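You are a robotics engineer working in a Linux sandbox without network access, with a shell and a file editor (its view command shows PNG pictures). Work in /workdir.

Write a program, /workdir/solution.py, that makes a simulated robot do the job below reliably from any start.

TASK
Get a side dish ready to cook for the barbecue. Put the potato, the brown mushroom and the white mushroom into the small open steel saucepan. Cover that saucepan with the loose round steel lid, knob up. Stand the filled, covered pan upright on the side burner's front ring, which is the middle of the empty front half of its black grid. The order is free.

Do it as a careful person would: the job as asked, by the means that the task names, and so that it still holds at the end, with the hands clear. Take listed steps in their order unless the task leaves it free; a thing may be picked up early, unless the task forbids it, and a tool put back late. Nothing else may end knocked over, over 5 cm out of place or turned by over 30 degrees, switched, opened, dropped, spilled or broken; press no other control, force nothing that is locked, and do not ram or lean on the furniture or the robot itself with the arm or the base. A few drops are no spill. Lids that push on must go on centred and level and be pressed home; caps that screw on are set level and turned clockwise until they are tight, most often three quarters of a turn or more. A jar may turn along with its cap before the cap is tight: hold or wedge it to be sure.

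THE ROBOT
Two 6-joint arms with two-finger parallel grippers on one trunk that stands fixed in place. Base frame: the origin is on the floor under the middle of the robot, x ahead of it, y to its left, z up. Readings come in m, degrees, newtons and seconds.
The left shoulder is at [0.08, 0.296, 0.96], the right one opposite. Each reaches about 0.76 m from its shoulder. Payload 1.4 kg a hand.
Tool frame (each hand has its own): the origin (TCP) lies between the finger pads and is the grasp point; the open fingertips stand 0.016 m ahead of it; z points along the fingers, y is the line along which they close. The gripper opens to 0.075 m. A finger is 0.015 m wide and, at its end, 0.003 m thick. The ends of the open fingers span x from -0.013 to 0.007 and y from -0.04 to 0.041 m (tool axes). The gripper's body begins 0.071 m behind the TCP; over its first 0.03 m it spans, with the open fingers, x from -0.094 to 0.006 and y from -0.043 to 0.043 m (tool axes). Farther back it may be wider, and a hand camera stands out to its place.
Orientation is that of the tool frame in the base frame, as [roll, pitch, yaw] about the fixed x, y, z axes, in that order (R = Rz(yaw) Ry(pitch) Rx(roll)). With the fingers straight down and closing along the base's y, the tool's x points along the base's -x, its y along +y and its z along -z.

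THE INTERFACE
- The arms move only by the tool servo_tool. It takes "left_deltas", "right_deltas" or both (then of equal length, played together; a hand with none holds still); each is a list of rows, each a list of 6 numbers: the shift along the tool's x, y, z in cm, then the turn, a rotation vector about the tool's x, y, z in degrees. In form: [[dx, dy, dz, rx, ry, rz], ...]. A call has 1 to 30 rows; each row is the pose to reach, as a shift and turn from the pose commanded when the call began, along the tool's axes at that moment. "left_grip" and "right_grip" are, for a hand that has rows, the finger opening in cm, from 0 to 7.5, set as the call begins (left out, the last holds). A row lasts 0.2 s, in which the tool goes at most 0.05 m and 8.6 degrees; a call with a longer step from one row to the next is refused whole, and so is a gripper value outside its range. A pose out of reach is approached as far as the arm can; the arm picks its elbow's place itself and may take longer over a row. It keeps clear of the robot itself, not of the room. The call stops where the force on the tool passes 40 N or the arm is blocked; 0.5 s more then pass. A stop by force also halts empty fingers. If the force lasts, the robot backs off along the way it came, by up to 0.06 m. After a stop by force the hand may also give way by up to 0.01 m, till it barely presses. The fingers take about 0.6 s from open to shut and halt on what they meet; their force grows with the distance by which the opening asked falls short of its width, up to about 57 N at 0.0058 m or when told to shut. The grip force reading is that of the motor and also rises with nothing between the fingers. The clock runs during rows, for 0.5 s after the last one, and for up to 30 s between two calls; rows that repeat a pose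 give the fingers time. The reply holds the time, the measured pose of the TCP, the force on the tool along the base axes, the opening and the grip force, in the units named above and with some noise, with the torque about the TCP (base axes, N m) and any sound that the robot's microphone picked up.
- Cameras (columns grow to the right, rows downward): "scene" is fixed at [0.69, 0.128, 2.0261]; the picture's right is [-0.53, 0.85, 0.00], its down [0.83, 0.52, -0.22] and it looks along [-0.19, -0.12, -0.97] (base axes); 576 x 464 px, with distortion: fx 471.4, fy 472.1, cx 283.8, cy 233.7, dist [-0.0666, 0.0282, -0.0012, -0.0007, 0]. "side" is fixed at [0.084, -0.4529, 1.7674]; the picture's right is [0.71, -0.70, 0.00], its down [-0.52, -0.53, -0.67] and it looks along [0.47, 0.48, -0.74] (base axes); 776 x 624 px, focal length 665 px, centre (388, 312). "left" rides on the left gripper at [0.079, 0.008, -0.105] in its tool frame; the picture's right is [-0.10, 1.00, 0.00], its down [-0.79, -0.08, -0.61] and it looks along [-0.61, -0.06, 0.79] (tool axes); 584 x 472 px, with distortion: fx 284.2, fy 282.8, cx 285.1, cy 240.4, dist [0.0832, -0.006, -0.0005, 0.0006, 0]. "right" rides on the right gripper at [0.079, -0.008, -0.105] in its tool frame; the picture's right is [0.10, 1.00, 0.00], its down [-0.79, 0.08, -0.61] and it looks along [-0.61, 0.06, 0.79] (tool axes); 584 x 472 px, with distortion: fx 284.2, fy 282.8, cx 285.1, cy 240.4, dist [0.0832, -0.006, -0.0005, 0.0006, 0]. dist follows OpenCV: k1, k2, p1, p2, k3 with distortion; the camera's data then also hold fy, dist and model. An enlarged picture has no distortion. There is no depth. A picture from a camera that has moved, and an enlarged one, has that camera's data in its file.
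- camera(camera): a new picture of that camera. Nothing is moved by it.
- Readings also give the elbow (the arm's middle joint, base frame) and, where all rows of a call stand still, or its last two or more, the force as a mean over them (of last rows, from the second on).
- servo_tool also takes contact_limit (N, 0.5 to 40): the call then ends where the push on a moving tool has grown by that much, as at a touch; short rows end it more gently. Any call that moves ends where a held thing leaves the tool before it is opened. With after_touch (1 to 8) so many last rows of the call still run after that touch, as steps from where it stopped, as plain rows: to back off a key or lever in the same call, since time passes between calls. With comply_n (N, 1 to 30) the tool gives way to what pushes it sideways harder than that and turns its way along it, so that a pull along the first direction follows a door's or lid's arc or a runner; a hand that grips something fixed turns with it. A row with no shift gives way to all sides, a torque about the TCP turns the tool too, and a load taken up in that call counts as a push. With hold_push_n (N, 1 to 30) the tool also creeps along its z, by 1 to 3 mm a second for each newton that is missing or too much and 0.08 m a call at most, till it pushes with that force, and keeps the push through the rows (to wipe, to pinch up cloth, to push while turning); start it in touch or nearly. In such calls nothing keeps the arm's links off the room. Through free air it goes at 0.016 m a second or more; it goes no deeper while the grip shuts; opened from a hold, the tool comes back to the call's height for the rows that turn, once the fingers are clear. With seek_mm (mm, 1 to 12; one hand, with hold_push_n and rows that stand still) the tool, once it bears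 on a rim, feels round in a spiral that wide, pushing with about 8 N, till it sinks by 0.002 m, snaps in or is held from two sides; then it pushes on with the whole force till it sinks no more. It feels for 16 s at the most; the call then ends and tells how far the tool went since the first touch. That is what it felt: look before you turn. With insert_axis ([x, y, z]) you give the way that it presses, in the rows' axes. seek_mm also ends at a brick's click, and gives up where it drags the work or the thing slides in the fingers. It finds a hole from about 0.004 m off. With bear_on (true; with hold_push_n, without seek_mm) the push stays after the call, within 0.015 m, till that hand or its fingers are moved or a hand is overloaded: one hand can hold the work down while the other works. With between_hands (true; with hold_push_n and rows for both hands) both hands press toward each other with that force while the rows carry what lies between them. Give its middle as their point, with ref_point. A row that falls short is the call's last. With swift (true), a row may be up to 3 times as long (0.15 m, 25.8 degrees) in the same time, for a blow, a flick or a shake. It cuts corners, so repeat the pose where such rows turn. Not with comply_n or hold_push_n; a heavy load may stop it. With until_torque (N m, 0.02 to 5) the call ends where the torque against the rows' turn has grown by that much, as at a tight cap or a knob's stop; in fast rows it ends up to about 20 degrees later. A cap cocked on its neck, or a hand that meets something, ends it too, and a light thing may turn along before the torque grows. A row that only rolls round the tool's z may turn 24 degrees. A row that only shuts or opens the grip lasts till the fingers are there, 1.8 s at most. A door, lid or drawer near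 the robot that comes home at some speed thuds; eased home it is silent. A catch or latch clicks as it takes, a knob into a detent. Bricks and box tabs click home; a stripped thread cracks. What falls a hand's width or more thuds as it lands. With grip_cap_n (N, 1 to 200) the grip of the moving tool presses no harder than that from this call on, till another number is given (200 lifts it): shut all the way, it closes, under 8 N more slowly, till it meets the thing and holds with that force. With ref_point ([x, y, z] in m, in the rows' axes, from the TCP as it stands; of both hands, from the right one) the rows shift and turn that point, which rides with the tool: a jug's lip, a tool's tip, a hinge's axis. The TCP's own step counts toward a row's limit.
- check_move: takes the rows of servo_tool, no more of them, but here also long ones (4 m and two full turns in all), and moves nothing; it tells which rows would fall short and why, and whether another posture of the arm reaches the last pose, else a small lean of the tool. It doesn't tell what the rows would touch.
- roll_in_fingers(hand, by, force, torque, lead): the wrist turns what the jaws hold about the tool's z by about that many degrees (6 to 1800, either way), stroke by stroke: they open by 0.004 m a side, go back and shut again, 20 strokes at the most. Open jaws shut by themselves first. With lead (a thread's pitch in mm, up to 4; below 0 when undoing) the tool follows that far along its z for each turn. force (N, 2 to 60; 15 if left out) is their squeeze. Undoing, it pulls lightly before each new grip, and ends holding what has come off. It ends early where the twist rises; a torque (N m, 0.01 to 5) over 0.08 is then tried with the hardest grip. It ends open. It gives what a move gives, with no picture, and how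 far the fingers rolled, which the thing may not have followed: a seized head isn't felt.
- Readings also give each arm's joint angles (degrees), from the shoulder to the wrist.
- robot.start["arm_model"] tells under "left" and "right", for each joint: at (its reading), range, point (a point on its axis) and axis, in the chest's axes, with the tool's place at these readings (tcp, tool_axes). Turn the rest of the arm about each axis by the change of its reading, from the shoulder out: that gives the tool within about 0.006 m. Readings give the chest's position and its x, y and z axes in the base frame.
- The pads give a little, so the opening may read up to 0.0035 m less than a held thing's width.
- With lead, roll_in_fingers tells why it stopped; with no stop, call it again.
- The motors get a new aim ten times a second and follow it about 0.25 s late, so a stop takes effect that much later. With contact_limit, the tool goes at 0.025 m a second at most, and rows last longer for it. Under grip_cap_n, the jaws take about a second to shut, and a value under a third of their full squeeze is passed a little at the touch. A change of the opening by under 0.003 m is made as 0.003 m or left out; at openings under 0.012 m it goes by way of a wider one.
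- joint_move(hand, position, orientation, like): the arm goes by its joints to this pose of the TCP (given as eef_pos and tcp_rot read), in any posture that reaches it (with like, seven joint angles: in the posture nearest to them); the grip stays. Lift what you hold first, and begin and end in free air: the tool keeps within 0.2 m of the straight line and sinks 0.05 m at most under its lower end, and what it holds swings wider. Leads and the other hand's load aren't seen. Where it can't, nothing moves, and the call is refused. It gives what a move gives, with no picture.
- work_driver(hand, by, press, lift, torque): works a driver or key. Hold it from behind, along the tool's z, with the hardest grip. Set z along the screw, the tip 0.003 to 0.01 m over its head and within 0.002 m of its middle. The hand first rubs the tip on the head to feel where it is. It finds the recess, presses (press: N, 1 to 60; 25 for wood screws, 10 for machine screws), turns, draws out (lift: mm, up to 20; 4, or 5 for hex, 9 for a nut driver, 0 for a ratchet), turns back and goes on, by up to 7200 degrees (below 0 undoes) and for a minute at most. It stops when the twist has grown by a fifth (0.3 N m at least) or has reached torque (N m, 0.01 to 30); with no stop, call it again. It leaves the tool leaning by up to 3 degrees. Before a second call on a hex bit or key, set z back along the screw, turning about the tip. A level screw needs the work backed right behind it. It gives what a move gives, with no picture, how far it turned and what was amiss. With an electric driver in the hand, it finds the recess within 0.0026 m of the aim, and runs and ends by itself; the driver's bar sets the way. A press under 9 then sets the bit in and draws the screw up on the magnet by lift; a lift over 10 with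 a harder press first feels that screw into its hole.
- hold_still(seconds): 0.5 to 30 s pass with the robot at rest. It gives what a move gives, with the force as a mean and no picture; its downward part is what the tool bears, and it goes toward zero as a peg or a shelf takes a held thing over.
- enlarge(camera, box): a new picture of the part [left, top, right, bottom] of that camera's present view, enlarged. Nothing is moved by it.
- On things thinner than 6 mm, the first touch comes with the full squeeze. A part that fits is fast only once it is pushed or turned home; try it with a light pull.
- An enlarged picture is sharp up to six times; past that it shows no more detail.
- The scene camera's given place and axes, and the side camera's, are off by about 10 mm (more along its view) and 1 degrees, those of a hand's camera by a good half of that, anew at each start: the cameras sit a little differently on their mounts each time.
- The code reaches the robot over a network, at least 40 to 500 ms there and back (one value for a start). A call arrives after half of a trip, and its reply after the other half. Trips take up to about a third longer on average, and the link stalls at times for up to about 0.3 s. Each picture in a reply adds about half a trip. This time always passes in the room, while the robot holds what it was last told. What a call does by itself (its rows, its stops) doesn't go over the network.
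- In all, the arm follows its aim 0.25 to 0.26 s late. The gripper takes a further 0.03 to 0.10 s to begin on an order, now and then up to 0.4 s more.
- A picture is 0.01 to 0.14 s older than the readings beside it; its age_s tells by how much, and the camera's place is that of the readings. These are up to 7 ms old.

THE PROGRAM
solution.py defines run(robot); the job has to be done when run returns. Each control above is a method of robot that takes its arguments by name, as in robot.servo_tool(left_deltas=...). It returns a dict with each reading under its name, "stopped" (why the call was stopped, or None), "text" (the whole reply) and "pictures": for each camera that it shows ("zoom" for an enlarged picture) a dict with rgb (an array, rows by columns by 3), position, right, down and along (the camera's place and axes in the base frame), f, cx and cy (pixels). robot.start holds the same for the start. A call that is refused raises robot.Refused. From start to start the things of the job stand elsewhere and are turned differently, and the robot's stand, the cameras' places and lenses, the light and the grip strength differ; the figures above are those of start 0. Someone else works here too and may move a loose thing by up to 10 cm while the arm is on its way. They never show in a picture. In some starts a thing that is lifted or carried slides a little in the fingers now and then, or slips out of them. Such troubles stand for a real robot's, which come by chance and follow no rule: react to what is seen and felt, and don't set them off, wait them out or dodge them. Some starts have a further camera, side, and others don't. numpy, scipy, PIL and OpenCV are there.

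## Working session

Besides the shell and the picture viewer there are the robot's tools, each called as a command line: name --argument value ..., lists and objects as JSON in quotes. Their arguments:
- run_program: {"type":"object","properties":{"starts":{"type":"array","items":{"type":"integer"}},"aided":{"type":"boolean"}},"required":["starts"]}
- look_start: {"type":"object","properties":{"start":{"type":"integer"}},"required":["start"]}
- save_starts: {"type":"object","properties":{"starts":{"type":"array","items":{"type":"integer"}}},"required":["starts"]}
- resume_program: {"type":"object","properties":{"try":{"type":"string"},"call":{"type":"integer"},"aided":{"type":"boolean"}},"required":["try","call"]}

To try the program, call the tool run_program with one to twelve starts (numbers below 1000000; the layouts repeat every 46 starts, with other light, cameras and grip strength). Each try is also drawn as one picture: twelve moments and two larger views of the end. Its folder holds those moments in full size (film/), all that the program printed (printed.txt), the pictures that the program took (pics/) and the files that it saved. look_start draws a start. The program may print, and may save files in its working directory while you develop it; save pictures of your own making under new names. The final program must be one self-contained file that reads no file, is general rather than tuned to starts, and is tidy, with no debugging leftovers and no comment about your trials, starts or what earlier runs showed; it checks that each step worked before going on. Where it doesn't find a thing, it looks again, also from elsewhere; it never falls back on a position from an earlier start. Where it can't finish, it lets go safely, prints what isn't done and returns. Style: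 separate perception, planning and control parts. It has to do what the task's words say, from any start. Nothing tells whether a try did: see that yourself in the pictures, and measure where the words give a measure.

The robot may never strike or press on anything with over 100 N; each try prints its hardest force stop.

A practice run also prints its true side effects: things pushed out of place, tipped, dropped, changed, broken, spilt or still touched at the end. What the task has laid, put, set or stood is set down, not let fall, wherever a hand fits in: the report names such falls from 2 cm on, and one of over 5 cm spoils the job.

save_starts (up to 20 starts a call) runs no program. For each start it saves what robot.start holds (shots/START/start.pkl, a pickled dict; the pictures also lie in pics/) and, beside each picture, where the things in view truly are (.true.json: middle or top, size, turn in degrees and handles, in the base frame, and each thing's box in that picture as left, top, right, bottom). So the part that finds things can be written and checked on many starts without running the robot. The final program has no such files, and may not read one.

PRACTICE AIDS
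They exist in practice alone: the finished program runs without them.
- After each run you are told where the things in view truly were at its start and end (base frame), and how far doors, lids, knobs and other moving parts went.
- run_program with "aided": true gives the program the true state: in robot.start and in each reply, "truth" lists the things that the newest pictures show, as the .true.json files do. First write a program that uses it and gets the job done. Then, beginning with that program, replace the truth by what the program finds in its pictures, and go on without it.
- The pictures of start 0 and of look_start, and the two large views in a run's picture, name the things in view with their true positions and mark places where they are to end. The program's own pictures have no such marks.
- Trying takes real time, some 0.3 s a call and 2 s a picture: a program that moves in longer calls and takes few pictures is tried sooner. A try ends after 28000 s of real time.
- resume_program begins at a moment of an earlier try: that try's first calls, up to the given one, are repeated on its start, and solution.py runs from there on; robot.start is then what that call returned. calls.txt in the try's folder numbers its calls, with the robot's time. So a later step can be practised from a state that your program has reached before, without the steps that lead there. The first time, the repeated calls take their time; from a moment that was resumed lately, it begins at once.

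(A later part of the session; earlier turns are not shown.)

run_program --starts '[58,61,62,63,64,66,67,70,73,74,75,76]' --aided true

```text
start 58: the program ran to its end; ended at 824 s after 315 calls; force stops 1, the hardest at 40 N; side effects: saucepan tipped; mushroom on the floor; picture: runs/057_start58/film.png
truly, at the start (base frame, m): mushroom middle [0.453, 0.082, 0.942], turned -45.0 degrees; small saucepan middle [0.406, -0.049, 0.986], turned -167.0 degrees; mushroom middle [0.531, 0.1, 0.942], turned -45.0 degrees; potato middle [0.521, -0.169, 0.946], turned -45.0 degrees; small saucepan lid middle [0.647, -0.322, 0.939], turned -140.0 degrees; front ring top [0.493, 0.333, 0.948], turned -77.0 degrees; side burner igniter button middle [0.319, 0.318, 0.828], slid to -0.0 (shut 0.0, open 0.005); front ring knob middle [0.292, 0.375, 0.761], turned to 0.0 degrees (shut 0.0, open 180.0); rear ring knob middle [0.32, 0.254, 0.766], turned to 0.0 degrees (shut 0.0, open 180.0); pan support middle [0.661, 0.382, 0.911], turned -77.0 degrees
truly, at the end (base frame, m): mushroom middle [0.072, 0.371, 0.021], turned 97.0 degrees; small saucepan middle [0.419, 0.123, 0.947], turned -164.0 degrees; mushroom middle [0.574, 0.178, 0.949], turned 151.0 degrees; potato middle [0.471, -0.025, 0.945], turned -64.0 degrees; small saucepan lid middle [0.647, -0.322, 0.939], turned -140.0 degrees; front ring top [0.493, 0.333, 0.948], turned -77.0 degrees; side burner igniter button middle [0.319, 0.318, 0.828], slid to -0.0 (shut 0.0, open 0.005); rear ring knob middle [0.32, 0.254, 0.766], turned to 0.0 degrees (shut 0.0, open 180.0); front ring knob middle [0.292, 0.375, 0.761], turned to 0.0 degrees (shut 0.0, open 180.0)
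truly, parts that move: side burner igniter button slides from 0 (shut) to 5 (open) mm: -0 at the start, -0 to -0 on the way, -0 at the end; front ring knob turns from 0 (shut) to 180 (open) degrees: 0 at the start, 0 to 0 on the way, 0 at the end; rear ring knob turns from 0 (shut) to 180 (open) degrees: 0 at the start, 0 to 0 on the way, 0 at the end
16 PLAN l P PotatoIntoPan 6
22 STOP stopped in row 8 (left hand): the force on the tool passed its limit at 40 N (the readings are from after the 
23 Trouble: the left arm was stopped.
30 PLAN l P PotatoIntoPan 8
38 Trouble: the left hand has met something.
45 PLAN r P PotatoIntoPan 5
59 Trouble: the right hand has met something.
66 PLAN r P PotatoIntoPan 8
78 Trouble: the right hand has met something.
85 PLAN r P PotatoIntoPan 6
106 SOUND heard thud
108 Trouble: the saucepan is not where it was.
130 Trouble: the saucepan is not where it was.
136 Trouble: the saucepan is not where it was.
145 Trouble: the right hand has met something.
152 Trouble: the saucepan is not where it was.
158 Trouble: the saucepan is not where it was.
167 Trouble: the right hand has met something.
174 Trouble: the saucepan is not where it was.
180 Trouble: the saucepan is not where it was.
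202 Trouble: not found: white mushroom.
221 Trouble: not found: white mushroom.
242 Trouble: not found: white mushroom.
263 Trouble: not found: white mushroom.
291 Trouble: the right hand has met something.
315 Not done: the potato is not in the saucepan.
315 Not done: the white mushroom is not in the saucepan.
315 Not done: the lid is not on the saucepan.
315 Not done: the saucepan is not on the front ring.
cpu 388 clock 823.5 calls 316

start 61: the program ran to its end; ended at 506 s after 240 calls; force stops 0; side effects: none; picture: runs/057_start61/film.png
truly, at the start (base frame, m): mushroom middle [0.488, 0.047, 0.942], turned -45.0 degrees; small saucepan middle [0.441, -0.084, 0.986], turned -167.0 degrees; mushroom middle [0.566, 0.065, 0.942], turned -45.0 degrees; potato middle [0.606, -0.243, 0.946], turned -145.0 degrees; small saucepan lid middle [0.66, -0.44, 0.939], turned -148.0 degrees; front ring top [0.528, 0.297, 0.948], turned -77.0 degrees; side burner igniter button middle [0.355, 0.283, 0.828], slid to -0.0 (shut 0.0, open 0.005); rear ring knob middle [0.355, 0.219, 0.766], turned to 0.0 degrees (shut 0.0, open 180.0); front ring knob middle [0.327, 0.34, 0.761], turned to 0.0 degrees (shut 0.0, open 180.0); side burner drip tray middle [0.533, 0.309, 0.65], slid to 0.0 (shut 0.0, open 0.36); pan support middle [0.696, 0.346, 0.911], turned -77.0 degrees
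truly, at the end (base frame, m): mushroom middle [0.554, 0.266, 1.001], turned 48.0 degrees; small saucepan middle [0.556, 0.213, 1.014], turned -70.0 degrees; mushroom middle [0.513, 0.27, 0.972], turned -3.0 degrees; potato middle [0.524, 0.32, 0.979], turned -26.0 degrees; small saucepan lid middle [0.525, 0.302, 1.054], turned -51.0 degrees; front ring top [0.528, 0.297, 0.948], turned -77.0 degrees; front ring knob middle [0.327, 0.34, 0.761], turned to 0.0 degrees (shut 0.0, open 180.0); rear ring knob middle [0.355, 0.219, 0.766], turned to 0.0 degrees (shut 0.0, open 180.0)
truly, parts that move: side burner igniter button slides from 0 (shut) to 5 (open) mm: -0 at the start, -0 to -0 on the way, -0 at the end; rear ring knob turns from 0 (shut) to 180 (open) degrees: 0 at the start, 0 to 0 on the way, 0 at the end; front ring knob turns from 0 (shut) to 180 (open) degrees: 0 at the start, 0 to 0 on the way, 0 at the end; side burner drip tray slides from 0 (shut) to 360 (open) mm: 0 at the start, 0 to 0 on the way, 0 at the end
12 PLAN r P PotatoIntoPan 1
52 PLAN l W MushroomIntoPan 8
93 PLAN r B MushroomIntoPan 7
138 PLAN r L OnPan 1
147 Trouble: the lid is not where it was.
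153 PLAN r L OnPan 1
207 PLAN l S OnRing 1
240 Done: the filled and covered saucepan stands on the front ring.
cpu 206 clock 504.9 calls 241

start 62: the program ran to its end; ended at 493 s after 235 calls; force stops 0; side effects: none; picture: runs/057_start62/film.png
truly, at the start (base frame, m): mushroom middle [0.453, 0.082, 0.942], turned -45.0 degrees; small saucepan middle [0.406, -0.049, 0.986], turned -167.0 degrees; mushroom middle [0.531, 0.1, 0.942], turned -45.0 degrees; potato middle [0.553, -0.216, 0.946], turned 67.0 degrees; small saucepan lid middle [0.651, -0.329, 0.939], turned -148.0 degrees; front ring top [0.493, 0.333, 0.948], turned -77.0 degrees; side burner igniter button middle [0.319, 0.318, 0.828], slid to -0.0 (shut 0.0, open 0.005); front ring knob middle [0.292, 0.375, 0.761], turned to 0.0 degrees (shut 0.0, open 180.0); rear ring knob middle [0.32, 0.254, 0.766], turned to 0.0 degrees (shut 0.0, open 180.0); right igniter button middle [0.098, 0.738, 0.822], slid to -0.0 (shut 0.0, open 0.005); pan support middle [0.661, 0.382, 0.911], turned -77.0 degrees
truly, at the end (base frame, m): mushroom middle [0.459, 0.313, 0.973], turned 145.0 degrees; small saucepan middle [0.512, 0.24, 1.014], turned -80.0 degrees; mushroom middle [0.498, 0.291, 0.971], turned 42.0 degrees; potato middle [0.503, 0.345, 0.978], turned 168.0 degrees; small saucepan lid middle [0.489, 0.334, 1.055], turned -55.0 degrees; front ring top [0.493, 0.333, 0.948], turned -77.0 degrees; pan support middle [0.661, 0.382, 0.911], turned -77.0 degrees
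truly, parts that move: side burner igniter button slides from 0 (shut) to 5 (open) mm: -0 at the start, -0 to -0 on the way, -0 at the end; front ring knob turns from 0 (shut) to 180 (open) degrees: 0 at the start, 0 to 0 on the way, 0 at the end; rear ring knob turns from 0 (shut) to 180 (open) degrees: 0 at the start, 0 to 0 on the way, 0 at the end; right igniter button slides from 0 (shut) to 5 (open) mm: -0 at the start, -0 to -0 on the way, -0 at the end; side burner drip tray slides from 0 (shut) to 360 (open) mm: 0 at the start, 0 to 0 on the way, 0 at the end
11 PLAN r P PotatoIntoPan 1
52 PLAN l W MushroomIntoPan 7
103 PLAN r B MushroomIntoPan 7
130 STOP stopped in row 1 (right hand): the held thing left the tool; the commanded pose is now the measured one
158 PLAN r L OnPan 1
202 PLAN l S OnRing 1
235 Done: the filled and covered saucepan stands on the front ring.
cpu 189 clock 492.5 calls 236

start 63: the program ran to its end; ended at 546 s after 224 calls; force stops 0; side effects: none; picture: runs/057_start63/film.png
truly, at the start (base frame, m): mushroom middle [0.488, 0.118, 0.942], turned -45.0 degrees; small saucepan middle [0.441, -0.013, 0.986], turned -167.0 degrees; mushroom middle [0.566, 0.136, 0.942], turned -45.0 degrees; potato middle [0.557, -0.134, 0.946], turned -45.0 degrees; small saucepan lid middle [0.668, -0.267, 0.939], turned -53.0 degrees; front ring top [0.528, 0.368, 0.948], turned -77.0 degrees; side burner igniter button middle [0.355, 0.353, 0.828], slid to -0.0 (shut 0.0, open 0.005); rear ring knob middle [0.355, 0.289, 0.766], turned to 0.0 degrees (shut 0.0, open 180.0); front ring knob middle [0.327, 0.41, 0.761], turned to 0.0 degrees (shut 0.0, open 180.0); side burner drip tray middle [0.533, 0.379, 0.65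], slid to 0.0 (shut 0.0, open 0.36); pan support middle [0.696, 0.417, 0.911], turned -77.0 degrees
truly, at the end (base frame, m): mushroom middle [0.487, 0.377, 0.989], turned -44.0 degrees; small saucepan middle [0.441, 0.338, 1.014], turned -159.0 degrees; mushroom middle [0.506, 0.336, 0.972], turned -94.0 degrees; potato middle [0.539, 0.381, 0.978], turned -56.0 degrees; small saucepan lid middle [0.528, 0.369, 1.054], turned -44.0 degrees; front ring top [0.528, 0.368, 0.948], turned -77.0 degrees; rear ring knob middle [0.355, 0.289, 0.766], turned to 0.0 degrees (shut 0.0, open 180.0); front ring knob middle [0.327, 0.41, 0.761], turned to 0.0 degrees (shut 0.0, open 180.0)
truly, parts that move: side burner igniter button slides from 0 (shut) to 5 (open) mm: -0 at the start, -0 to -0 on the way, -0 at the end; rear ring knob turns from 0 (shut) to 180 (open) degrees: 0 at the start, 0 to 0 on the way, 0 at the end; front ring knob turns from 0 (shut) to 180 (open) degrees: 0 at the start, 0 to 0 on the way, 0 at the end; side burner drip tray slides from 0 (shut) to 360 (open) mm: 0 at the start, 0 to 0 on the way, 0 at the end
12 PLAN l P PotatoIntoPan 3
56 PLAN r B MushroomIntoPan 7
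100 PLAN l W MushroomIntoPan 8
149 PLAN r L OnPan 1
189 PLAN l S OnRing 0
224 Done: the filled and covered saucepan stands on the front ring.
cpu 193 clock 544.7 calls 225

start 64: the program ran to its end; ended at 544 s after 243 calls; force stops 0; side effects: none; picture: runs/057_start64/film.png
truly, at the start (base frame, m): mushroom middle [0.524, 0.082, 0.942], turned -45.0 degrees; small saucepan middle [0.477, -0.049, 0.986], turned -167.0 degrees; mushroom middle [0.602, 0.1, 0.942], turned -45.0 degrees; potato middle [0.592, -0.169, 0.946], turned -45.0 degrees; small saucepan lid middle [0.756, -0.213, 0.939], turned 49.0 degrees; front ring top [0.563, 0.333, 0.948], turned -77.0 degrees; side burner igniter button middle [0.39, 0.318, 0.828], slid to -0.0 (shut 0.0, open 0.005); rear ring knob middle [0.39, 0.254, 0.766], turned to 0.0 degrees (shut 0.0, open 180.0); front ring knob middle [0.362, 0.375, 0.761], turned to 0.0 degrees (shut 0.0, open 180.0); side burner drip tray middle [0.568, 0.344, 0.65], slid to 0.0 (shut 0.0, open 0.36); pan support middle [0.732, 0.382, 0.911], turned -77.0 degrees
truly, at the end (base frame, m): mushroom middle [0.565, 0.375, 0.975], turned 21.0 degrees; small saucepan middle [0.476, 0.31, 1.014], turned -164.0 degrees; mushroom middle [0.538, 0.342, 0.972], turned -2.0 degrees; potato middle [0.591, 0.328, 0.978], turned 77.0 degrees; small saucepan lid middle [0.567, 0.337, 1.054], turned 53.0 degrees; front ring top [0.563, 0.333, 0.948], turned -77.0 degrees; rear ring knob middle [0.39, 0.254, 0.766], turned to 0.0 degrees (shut 0.0, open 180.0); front ring knob middle [0.362, 0.375, 0.761], turned to 0.0 degrees (shut 0.0, open 180.0)
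truly, parts that move: side burner igniter button slides from 0 (shut) to 5 (open) mm: -0 at the start, -0 to -0 on the way, -0 at the end; rear ring knob turns from 0 (shut) to 180 (open) degrees: 0 at the start, 0 to 0 on the way, 0 at the end; front ring knob turns from 0 (shut) to 180 (open) degrees: 0 at the start, 0 to 0 on the way, 0 at the end; side burner drip tray slides from 0 (shut) to 360 (open) mm: 0 at the start, 0 to 0 on the way, 0 at the end
12 PLAN r P PotatoIntoPan 4
52 PLAN l W MushroomIntoPan 8
75 STOP stopped in row 1 (left hand): the held thing left the tool; the commanded pose is now the measured one
99 PLAN r B MushroomIntoPan 6
142 PLAN r L OnPan 8
142 SLIDE 28,72,-90,1 0.1
163 PLAN r L OnPan 1
208 PLAN l S OnRing 0
243 Done: the filled and covered saucepan stands on the front ring.
cpu 205 clock 543.3 calls 244

start 66: the program ran to its end; ended at 516 s after 222 calls; force stops 0; side effects: none; picture: runs/057_start66/film.png
truly, at the start (base frame, m): mushroom middle [0.453, 0.082, 0.942], turned -45.0 degrees; small saucepan middle [0.406, -0.049, 0.986], turned -167.0 degrees; mushroom middle [0.531, 0.1, 0.942], turned -45.0 degrees; potato middle [0.521, -0.169, 0.946], turned -45.0 degrees; small saucepan lid middle [0.716, -0.313, 0.939], turned -86.0 degrees; front ring top [0.493, 0.333, 0.948], turned -77.0 degrees; side burner igniter button middle [0.319, 0.318, 0.828], slid to -0.0 (shut 0.0, open 0.005); front ring knob middle [0.292, 0.375, 0.761], turned to 0.0 degrees (shut 0.0, open 180.0); rear ring knob middle [0.32, 0.254, 0.766], turned to 0.0 degrees (shut 0.0, open 180.0); pan support middle [0.661, 0.382, 0.911], turned -77.0 degrees
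truly, at the end (base frame, m): mushroom middle [0.494, 0.37, 0.972], turned 36.0 degrees; small saucepan middle [0.404, 0.304, 1.014], turned -163.0 degrees; mushroom middle [0.455, 0.323, 0.972], turned -41.0 degrees; potato middle [0.514, 0.317, 0.979], turned 58.0 degrees; small saucepan lid middle [0.493, 0.332, 1.054], turned -85.0 degrees; front ring top [0.493, 0.333, 0.948], turned -77.0 degrees; rear ring knob middle [0.32, 0.254, 0.766], turned to 0.0 degrees (shut 0.0, open 180.0); front ring knob middle [0.292, 0.375, 0.761], turned to 0.0 degrees (shut 0.0, open 180.0); pan support middle [0.661, 0.382, 0.911], turned -77.0 degrees
truly, parts that move: side burner igniter button slides from 0 (shut) to 5 (open) mm: -0 at the start, -0 to -0 on the way, -0 at the end; front ring knob turns from 0 (shut) to 180 (open) degrees: 0 at the start, 0 to 0 on the way, 0 at the end; rear ring knob turns from 0 (shut) to 180 (open) degrees: 0 at the start, 0 to 0 on the way, 0 at the end; side burner drip tray slides from 0 (shut) to 360 (open) mm: 0 at the start, 0 to 0 on the way, 0 at the end
11 PLAN r P PotatoIntoPan 2
47 PLAN r B MushroomIntoPan 4
98 PLAN l W MushroomIntoPan 8
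146 PLAN r L OnPan 1
189 PLAN l S OnRing 1
222 Done: the filled and covered saucepan stands on the front ring.
cpu 187 clock 515.1 calls 223

start 67: the program ran to its end; ended at 897 s after 382 calls; force stops 0; side effects: saucepan tipped; saucepan lid on the floor; mushroom on the floor; mushroom on the floor; potato on the floor; saucepan was dropped, not set down; picture: runs/057_start67/film.png
truly, at the start (base frame, m): mushroom middle [0.524, 0.153, 0.942], turned -45.0 degrees; small saucepan middle [0.477, 0.022, 0.986], turned -167.0 degrees; mushroom middle [0.602, 0.171, 0.942], turned -45.0 degrees; potato middle [0.592, -0.098, 0.946], turned -45.0 degrees; small saucepan lid middle [0.76, -0.251, 0.939], turned -47.0 degrees; front ring top [0.563, 0.403, 0.948], turned -77.0 degrees; side burner igniter button middle [0.39, 0.389, 0.828], slid to -0.0 (shut 0.0, open 0.005); rear ring knob middle [0.39, 0.325, 0.766], turned to 0.0 degrees (shut 0.0, open 180.0); front ring knob middle [0.362, 0.446, 0.761], turned to 0.0 degrees (shut 0.0, open 180.0); side burner drip tray middle [0.568, 0.415, 0.65], slid to 0.0 (shut 0.0, open 0.36)
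truly, at the end (base frame, m): mushroom middle [-0.317, 1.289, 0.025], turned -72.0 degrees; small saucepan middle [0.222, 0.572, 0.048], turned 64.0 degrees; mushroom middle [-1.253, 1.088, 0.025], turned -32.0 degrees; potato middle [-0.241, 0.516, 0.034], turned 70.0 degrees; small saucepan lid middle [-0.253, 0.35, 0.019], turned 146.0 degrees; front ring top [0.563, 0.403, 0.948], turned -77.0 degrees; pan support middle [0.732, 0.452, 0.911], turned -77.0 degrees; front ring knob middle [0.362, 0.446, 0.761], turned to 0.0 degrees (shut 0.0, open 180.0)
truly, parts that move: side burner igniter button slides from 0 (shut) to 5 (open) mm: -0 at the start, -0 to -0 on the way, -0 at the end; rear ring knob turns from 0 (shut) to 180 (open) degrees: 0 at the start, 0 to 0 on the way, 0 at the end; front ring knob turns from 0 (shut) to 180 (open) degrees: 0 at the start, 0 to 0 on the way, 0 at the end; side burner drip tray slides from 0 (shut) to 360 (open) mm: 0 at the start, 0 to 0 on the way, 0 at the end
12 PLAN l P PotatoIntoPan 5
53 PLAN l B MushroomIntoPan 5
99 PLAN l W MushroomIntoPan 9
144 PLAN r L OnPan 4
154 Trouble: the lid is not where it was.
160 PLAN r L OnPan 65
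160 SLIDE -13,73,90,-1 0.0
183 PLAN r L OnPan 1
227 PLAN l S OnRing 1
246 SOUND heard thud
253 Trouble: the left hand has met something.
267 Trouble: the left hand has met something.
280 Trouble: the left hand has met something.
289 Trouble: the left hand has met something.
298 Trouble: the left hand has met something.
307 Trouble: the left hand has met something.
316 Trouble: the left hand has met something.
325 Trouble: the left hand has met something.
333 Trouble: the left hand has met something.
342 Trouble: the left hand has met something.
351 Trouble: the left hand has met something.
364 Trouble: the left hand has met something.
381 STOP stopped in row 10 (left hand): the held thing left the tool; the commanded pose is now the measured one
382 SOUND heard thud
382 Trouble: the left arm was stopped.
382 Not done: the saucepan is not on the front ring.
cpu 267 clock 897.2 calls 383

start 70: the program ran to its end; ended at 887 s after 473 calls; force stops 0; side effects: none; picture: runs/057_start70/film.png
truly, at the start (base frame, m): mushroom middle [0.524, 0.011, 0.942], turned -45.0 degrees; small saucepan middle [0.477, -0.12, 0.986], turned -167.0 degrees; mushroom middle [0.602, 0.029, 0.942], turned -45.0 degrees; potato middle [0.609, -0.316, 0.946], turned -42.0 degrees; small saucepan lid middle [0.773, -0.271, 0.939], turned -137.0 degrees; front ring top [0.563, 0.262, 0.948], turned -77.0 degrees; side burner igniter button middle [0.39, 0.247, 0.828], slid to -0.0 (shut 0.0, open 0.005); front ring knob middle [0.362, 0.304, 0.761], turned to 0.0 degrees (shut 0.0, open 180.0); rear ring knob middle [0.39, 0.183, 0.766], turned to 0.0 degrees (shut 0.0, open 180.0); side burner drip tray middle [0.568, 0.273, 0.65], slid to 0.0 (shut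 0.0, open 0.36); right igniter button middle [0.168, 0.668, 0.822], slid to -0.0 (shut 0.0, open 0.005); pan support middle [0.732, 0.311, 0.911], turned -77.0 degrees
truly, at the end (base frame, m): mushroom middle [0.607, 0.272, 0.979], turned 167.0 degrees; small saucepan middle [0.585, 0.191, 1.03], turned -80.0 degrees; mushroom middle [0.57, 0.243, 0.984], turned -104.0 degrees; potato middle [0.549, 0.302, 0.984], turned 47.0 degrees; small saucepan lid middle [0.545, 0.19, 0.967], turned -129.0 degrees; front ring top [0.563, 0.262, 0.948], turned -77.0 degrees; side burner igniter button middle [0.39, 0.247, 0.828], slid to -0.0 (shut 0.0, open 0.005); front ring knob middle [0.362, 0.304, 0.761], turned to 0.0 degrees (shut 0.0, open 180.0); rear ring knob middle [0.39, 0.183, 0.766], turned to 0.0 degrees (shut 0.0, open 180.0)
truly, parts that move: side burner igniter button slides from 0 (shut) to 5 (open) mm: -0 at the start, -0 to -0 on the way, -0 at the end; front ring knob turns from 0 (shut) to 180 (open) degrees: 0 at the start, 0 to 0 on the way, 0 at the end; rear ring knob turns from 0 (shut) to 180 (open) degrees: 0 at the start, 0 to 0 on the way, 0 at the end; side burner drip tray slides from 0 (shut) to 360 (open) mm: 0 at the start, 0 to 0 on the way, 0 at the end; right igniter button slides from 0 (shut) to 5 (open) mm: -0 at the start, -0 to -0 on the way, -0 at the end
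12 PLAN r P PotatoIntoPan 2
51 PLAN r B MushroomIntoPan 8
98 PLAN l W MushroomIntoPan 9
146 PLAN r L OnPan 47
146 SLIDE 18,72,90,0 0.1
167 PLAN r L OnPan 1
210 PLAN l S OnRing 1
237 Trouble: the left hand has met something.
250 Trouble: the left hand has met something.
263 Trouble: the left hand has met something.
281 Trouble: the left hand has met something.
326 Trouble: not found: lid.
347 Trouble: not found: lid.
368 Trouble: not found: lid.
389 Trouble: not found: lid.
410 Trouble: not found: lid.
431 Trouble: not found: lid.
452 Trouble: not found: lid.
473 Trouble: not found: lid.
473 Not done: the lid is not on the saucepan.
473 Not done: the saucepan is not on the front ring.
cpu 321 clock 884.7 calls 474

start 73: the program ran to its end; ended at 491 s after 230 calls; force stops 0; side effects: none; picture: runs/057_start73/film.png
truly, at the start (base frame, m): mushroom middle [0.453, 0.082, 0.942], turned -45.0 degrees; small saucepan middle [0.406, -0.049, 0.986], turned -167.0 degrees; mushroom middle [0.531, 0.1, 0.942], turned -45.0 degrees; potato middle [0.521, -0.169, 0.946], turned -45.0 degrees; small saucepan lid middle [0.622, -0.309, 0.939], turned 147.0 degrees; front ring top [0.493, 0.333, 0.948], turned -77.0 degrees; side burner igniter button middle [0.319, 0.318, 0.828], slid to -0.0 (shut 0.0, open 0.005); front ring knob middle [0.292, 0.375, 0.761], turned to 0.0 degrees (shut 0.0, open 180.0); rear ring knob middle [0.32, 0.254, 0.766], turned to 0.0 degrees (shut 0.0, open 180.0); pan support middle [0.661, 0.382, 0.911], turned -77.0 degrees
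truly, at the end (base frame, m): mushroom middle [0.529, 0.319, 0.974], turned 54.0 degrees; small saucepan middle [0.508, 0.244, 1.014], turned -80.0 degrees; mushroom middle [0.513, 0.368, 0.972], turned 65.0 degrees; potato middle [0.467, 0.338, 0.978], turned 108.0 degrees; small saucepan lid middle [0.496, 0.333, 1.054], turned -128.0 degrees; front ring top [0.493, 0.333, 0.948], turned -77.0 degrees; rear ring knob middle [0.32, 0.254, 0.766], turned to 0.0 degrees (shut 0.0, open 180.0); front ring knob middle [0.292, 0.375, 0.761], turned to 0.0 degrees (shut 0.0, open 180.0); pan support middle [0.661, 0.382, 0.911], turned -77.0 degrees
truly, parts that move: side burner igniter button slides from 0 (shut) to 5 (open) mm: -0 at the start, -0 to -0 on the way, -0 at the end; front ring knob turns from 0 (shut) to 180 (open) degrees: 0 at the start, 0 to 0 on the way, 0 at the end; rear ring knob turns from 0 (shut) to 180 (open) degrees: 0 at the start, 0 to 0 on the way, 0 at the end; side burner drip tray slides from 0 (shut) to 360 (open) mm: 0 at the start, 0 to 0 on the way, 0 at the end
11 PLAN r P PotatoIntoPan 4
54 PLAN l B MushroomIntoPan 3
104 PLAN l W MushroomIntoPan 4
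149 PLAN r L OnPan 1
192 PLAN l S OnRing 1
230 Done: the filled and covered saucepan stands on the front ring.
cpu 167 clock 489.5 calls 231

start 74: the program ran to its end; ended at 515 s after 253 calls; force stops 0; side effects: none; picture: runs/057_start74/film.png
truly, at the start (base frame, m): mushroom middle [0.453, 0.082, 0.942], turned -45.0 degrees; small saucepan middle [0.406, -0.049, 0.986], turned -167.0 degrees; mushroom middle [0.531, 0.1, 0.942], turned -45.0 degrees; potato middle [0.521, -0.169, 0.946], turned -45.0 degrees; small saucepan lid middle [0.624, -0.3, 0.939], turned 141.0 degrees; front ring top [0.493, 0.333, 0.948], turned -77.0 degrees; side burner igniter button middle [0.319, 0.318, 0.828], slid to -0.0 (shut 0.0, open 0.005); front ring knob middle [0.292, 0.375, 0.761], turned to 0.0 degrees (shut 0.0, open 180.0); rear ring knob middle [0.32, 0.254, 0.766], turned to 0.0 degrees (shut 0.0, open 180.0); right igniter button middle [0.098, 0.738, 0.822], slid to -0.0 (shut 0.0, open 0.005); pan support middle [0.661, 0.382, 0.911], turned -77.0 degrees
truly, at the end (base frame, m): mushroom middle [0.463, 0.304, 0.983], turned 50.0 degrees; small saucepan middle [0.506, 0.243, 1.014], turned -81.0 degrees; mushroom middle [0.511, 0.297, 0.989], turned 46.0 degrees; potato middle [0.498, 0.348, 0.978], turned -15.0 degrees; small saucepan lid middle [0.491, 0.333, 1.054], turned -127.0 degrees; front ring top [0.493, 0.333, 0.948], turned -77.0 degrees; rear ring knob middle [0.32, 0.254, 0.766], turned to 0.0 degrees (shut 0.0, open 180.0); front ring knob middle [0.292, 0.375, 0.761], turned to 0.0 degrees (shut 0.0, open 180.0); pan support middle [0.661, 0.382, 0.911], turned -77.0 degrees
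truly, parts that move: side burner igniter button slides from 0 (shut) to 5 (open) mm: -0 at the start, -0 to -0 on the way, -0 at the end; front ring knob turns from 0 (shut) to 180 (open) degrees: 0 at the start, 0 to 0 on the way, 0 at the end; rear ring knob turns from 0 (shut) to 180 (open) degrees: 0 at the start, 0 to 0 on the way, 0 at the end; right igniter button slides from 0 (shut) to 5 (open) mm: -0 at the start, -0 to -0 on the way, -0 at the end; side burner drip tray slides from 0 (shut) to 360 (open) mm: 0 at the start, 0 to 0 on the way, 0 at the end
11 PLAN r P PotatoIntoPan 2
50 PLAN r B MushroomIntoPan 5
101 PLAN l W MushroomIntoPan 8
125 STOP stopped in row 1 (left hand): the held thing left the tool; the commanded pose is now the measured one
148 PLAN r L OnPan 1
166 STOP stopped in row 12 (right hand): the held thing left the tool; the commanded pose is now the measured one
167 Trouble: the right arm was stopped.
173 PLAN r L OnPan 1
221 PLAN l S OnRing 1
253 Done: the filled and covered saucepan stands on the front ring.
cpu 205 clock 514.4 calls 254

start 75: the program ran to its end; ended at 462 s after 233 calls; force stops 0; side effects: none; picture: runs/057_start75/film.png
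truly, at the start (base frame, m): mushroom middle [0.524, 0.082, 0.942], turned -45.0 degrees; small saucepan middle [0.477, -0.049, 0.986], turned -167.0 degrees; mushroom middle [0.602, 0.1, 0.942], turned -45.0 degrees; potato middle [0.669, -0.153, 0.946], turned -124.0 degrees; small saucepan lid middle [0.671, -0.359, 0.939], turned 47.0 degrees; front ring top [0.563, 0.333, 0.948], turned -77.0 degrees; side burner igniter button middle [0.39, 0.318, 0.828], slid to -0.0 (shut 0.0, open 0.005); rear ring knob middle [0.39, 0.254, 0.766], turned to 0.0 degrees (shut 0.0, open 180.0); front ring knob middle [0.362, 0.375, 0.761], turned to 0.0 degrees (shut 0.0, open 180.0); side burner drip tray middle [0.568, 0.344, 0.65], slid to 0.0 (shut 0.0, open 0.36); pan support middle [0.732, 0.382, 0.911], turned -77.0 degrees
truly, at the end (base frame, m): mushroom middle [0.538, 0.307, 0.972], turned 72.0 degrees; small saucepan middle [0.601, 0.248, 1.014], turned -68.0 degrees; mushroom middle [0.586, 0.297, 0.971], turned 43.0 degrees; potato middle [0.568, 0.352, 0.978], turned -21.0 degrees; small saucepan lid middle [0.564, 0.334, 1.054], turned 146.0 degrees; front ring top [0.563, 0.333, 0.948], turned -77.0 degrees; side burner igniter button middle [0.39, 0.318, 0.828], slid to -0.0 (shut 0.0, open 0.005); rear ring knob middle [0.39, 0.254, 0.766], turned to 0.0 degrees (shut 0.0, open 180.0); front ring knob middle [0.362, 0.375, 0.761], turned to 0.0 degrees (shut 0.0, open 180.0)
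truly, parts that move: side burner igniter button slides from 0 (shut) to 5 (open) mm: -0 at the start, -0 to -0 on the way, -0 at the end; rear ring knob turns from 0 (shut) to 180 (open) degrees: 0 at the start, 0 to 0 on the way, 0 at the end; front ring knob turns from 0 (shut) to 180 (open) degrees: 0 at the start, 0 to 0 on the way, 0 at the end; side burner drip tray slides from 0 (shut) to 360 (open) mm: 0 at the start, 0 to 0 on the way, 0 at the end
12 PLAN r P PotatoIntoPan 3
57 PLAN l W MushroomIntoPan 9
104 PLAN l B MushroomIntoPan 10
149 PLAN r L OnPan 1
200 PLAN l S OnRing 1
233 Done: the filled and covered saucepan stands on the front ring.
cpu 192 clock 461.3 calls 234

start 76: the program ran to its end; ended at 482 s after 231 calls; force stops 0; side effects: none; picture: runs/057_start76/film.png
truly, at the start (base frame, m): mushroom middle [0.488, 0.118, 0.942], turned -45.0 degrees; small saucepan middle [0.441, -0.013, 0.986], turned -167.0 degrees; mushroom middle [0.566, 0.136, 0.942], turned -45.0 degrees; potato middle [0.631, -0.185, 0.946], turned 145.0 degrees; small saucepan lid middle [0.743, -0.303, 0.939], turned 68.0 degrees; front ring top [0.528, 0.368, 0.948], turned -77.0 degrees; side burner igniter button middle [0.355, 0.353, 0.828], slid to -0.0 (shut 0.0, open 0.005); rear ring knob middle [0.355, 0.289, 0.766], turned to 0.0 degrees (shut 0.0, open 180.0); front ring knob middle [0.327, 0.41, 0.761], turned to 0.0 degrees (shut 0.0, open 180.0); side burner drip tray middle [0.533, 0.379, 0.65], slid to 0.0 (shut 0.0, open 0.36); pan support middle [0.696, 0.417, 0.911], turned -77.0 degrees
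truly, at the end (base frame, m): mushroom middle [0.495, 0.359, 1.0], turned 14.0 degrees; small saucepan middle [0.45, 0.333, 1.014], turned -161.0 degrees; mushroom middle [0.508, 0.39, 0.971], turned -72.0 degrees; potato middle [0.549, 0.352, 0.978], turned -128.0 degrees; small saucepan lid middle [0.532, 0.366, 1.055], turned 76.0 degrees; front ring top [0.528, 0.368, 0.948], turned -77.0 degrees; rear ring knob middle [0.355, 0.289, 0.766], turned to 0.0 degrees (shut 0.0, open 180.0); front ring knob middle [0.327, 0.41, 0.761], turned to 0.0 degrees (shut 0.0, open 180.0)
truly, parts that move: side burner igniter button slides from 0 (shut) to 5 (open) mm: -0 at the start, -0 to -0 on the way, -0 at the end; rear ring knob turns from 0 (shut) to 180 (open) degrees: 0 at the start, 0 to 0 on the way, 0 at the end; front ring knob turns from 0 (shut) to 180 (open) degrees: 0 at the start, 0 to 0 on the way, 0 at the end; side burner drip tray slides from 0 (shut) to 360 (open) mm: 0 at the start, 0 to 0 on the way, 0 at the end
12 PLAN r P PotatoIntoPan 2
53 PLAN l W MushroomIntoPan 10
103 PLAN l B MushroomIntoPan 11
146 PLAN r L OnPan 2
194 PLAN l S OnRing 0
231 Done: the filled and covered saucepan stands on the front ring.
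cpu 186 clock 481.4 calls 232
```

```bash
cd /workdir && awk '$1<=40' runs/057_start58/dbg.txt | grep -v -E "replan|way |fingers" | cut -c1-200 | head -70
```

```text
8    cand G 0.93 711,362,948 y12
8    cand G 0.92 666,352,948 y11
8    cand S 0.58 621,-308,920 y153
8    cand S 0.52 493,-51,920 y-174
8    cand S 0.38 558,216,948 y112
8    cand L 0.79 641,-350,920 y0
8    cand L 0.58 505,-72,920 y0
8    cand L 0.34 521,-31,920 y0
8    cand P 0.89 516,-191,946 y124
8    cand P 0.39 467,78,946 y58
8    cand P 0.41 466,42,946 y119
8    cand B 0.97 454,60,946 y0
8    cand B 0.46 531,-210,946 y0
8    cand B 0.42 504,-172,946 y0
8    cand W 0.89 533,76,946 y0
8    cand W 0.39 591,-321,946 y0
8   look s G92/160(4,2,-14) L79/86(2,-4,-9) P88/48(1,-3,-10) B95/48(1,-2,-12) W89/48(2,-1,-12) 
13   look s G92/160(0,0,-1) L80/86(0,0,1) P89/48(0,0,0) B95/48(0,0,0) W89/48(0,0,0) 
13    cand S 0.53 491,-45,920 y-174
13    cand S 0.42 446,90,920 y103
13    cand S 0.44 560,223,948 y107
13   look s G92/160(0,0,0) S17/104(0,0,0) L80/86(0,0,0) P90/48(0,0,0) B96/48(0,0,0) W89/48(0,0,0) WEAK S
13   look s G92/147(0,0,-1) L80/86(0,0,0) P89/48(0,0,0) W90/29(0,0,0) 
13   look s S42/104(0,0,0) WEAK S
13   look s S42/104(-1,1,0) 
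14   look s G75/37(0,0,0) S32/84(0,0,0) W90/30(0,0,0) WEAK S
14   look s G75/37(0,0,0) W89/29(1,0,0) 
14   look s S32/84(0,0,0) WEAK S
14   look s S32/84(0,0,0) WEAK S
15   look l S29/68(0,0,0) WEAK S
15   look l S34/72(0,0,0) WEAK S
15   look l S29/68(0,0,0) WEAK S
16 SURVEY est  pan 447,92,920 y103 | L 195,-435,0 | P 69,-275,27 | B 7,-22,26 | W 87,-6,26 | ring 55,230,28
16 SURVEY true pan 497,-28,920 y-167 | M -44,110,22 top44 t0 | M 34,128,22 top44 t0 | P 24,-141,26 top53 t0 | L 150,-294,19 top39 t0 | ring -4,361,28
16 PLAN l P PotatoIntoPan 6
16   row -51,53,-6 -2,7 [ 0.77  0.05  0.11  0.01  0.02  0.02 -2.44 -0.04 -0.46  0.01  0.28]
20   look l P3/48(0,0,0) WEAK P
20   look l P3/48(0,0,0) WEAK P
20   look l P3/48(0,0,0) WEAK P
21   look s P64/33(1,-1,1) 
22 STOP stopped in row 8 (left hand): the force on the tool passed its limit at 40 N (the readings are from after the 
23 Trouble: the left arm was stopped.
23 RECOVER
29   look s G93/147(0,0,0) S37/104(0,0,0) L79/85(0,0,0) P79/48(0,0,0) W93/27(0,0,0) WEAK S
29   look s G93/147(0,0,-1) L79/85(0,0,0) P78/48(-1,0,0) W92/29(-1,0,-1) 
29   look s S40/104(0,0,0) WEAK S
29   look s S37/104(1,1,0) 
30   look s G75/37(0,0,0) S20/83(0,0,0) W91/27(0,0,0) WEAK S
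30   look s G75/37(0,0,0) W91/28(1,0,0) 
30   look s S27/84(0,0,0) WEAK S
30   look s S20/83(0,0,0) WEAK S
30 SURVEY est  pan 448,94,920 y105 | L 193,-435,0 | P 68,-276,27 | B 8,-22,26 | W 85,-7,26 | ring 54,230,28
30 SURVEY true pan 501,-33,920 y-171 | M -48,115,22 top44 t0 | M 30,133,22 top44 t0 | P 20,-136,26 top53 t0 | L 146,-289,19 top39 t0 | ring -8,366,28
30 PLAN l P PotatoIntoPan 8
30   row -58,53,-8 -1,8 [ 0.8  -0.41  0.05  0.    0.02  0.02 -2.24 -0.1  -0.45  0.01  0.43]
34   look l P2/48(0,0,0) WEAK P
34   look l P2/48(0,0,0) WEAK P
34   look l P2/48(0,0,0) WEAK P
35   look s P83/25(1,-1,0) 
38 Trouble: the left hand has met something.
38 RECOVER
```

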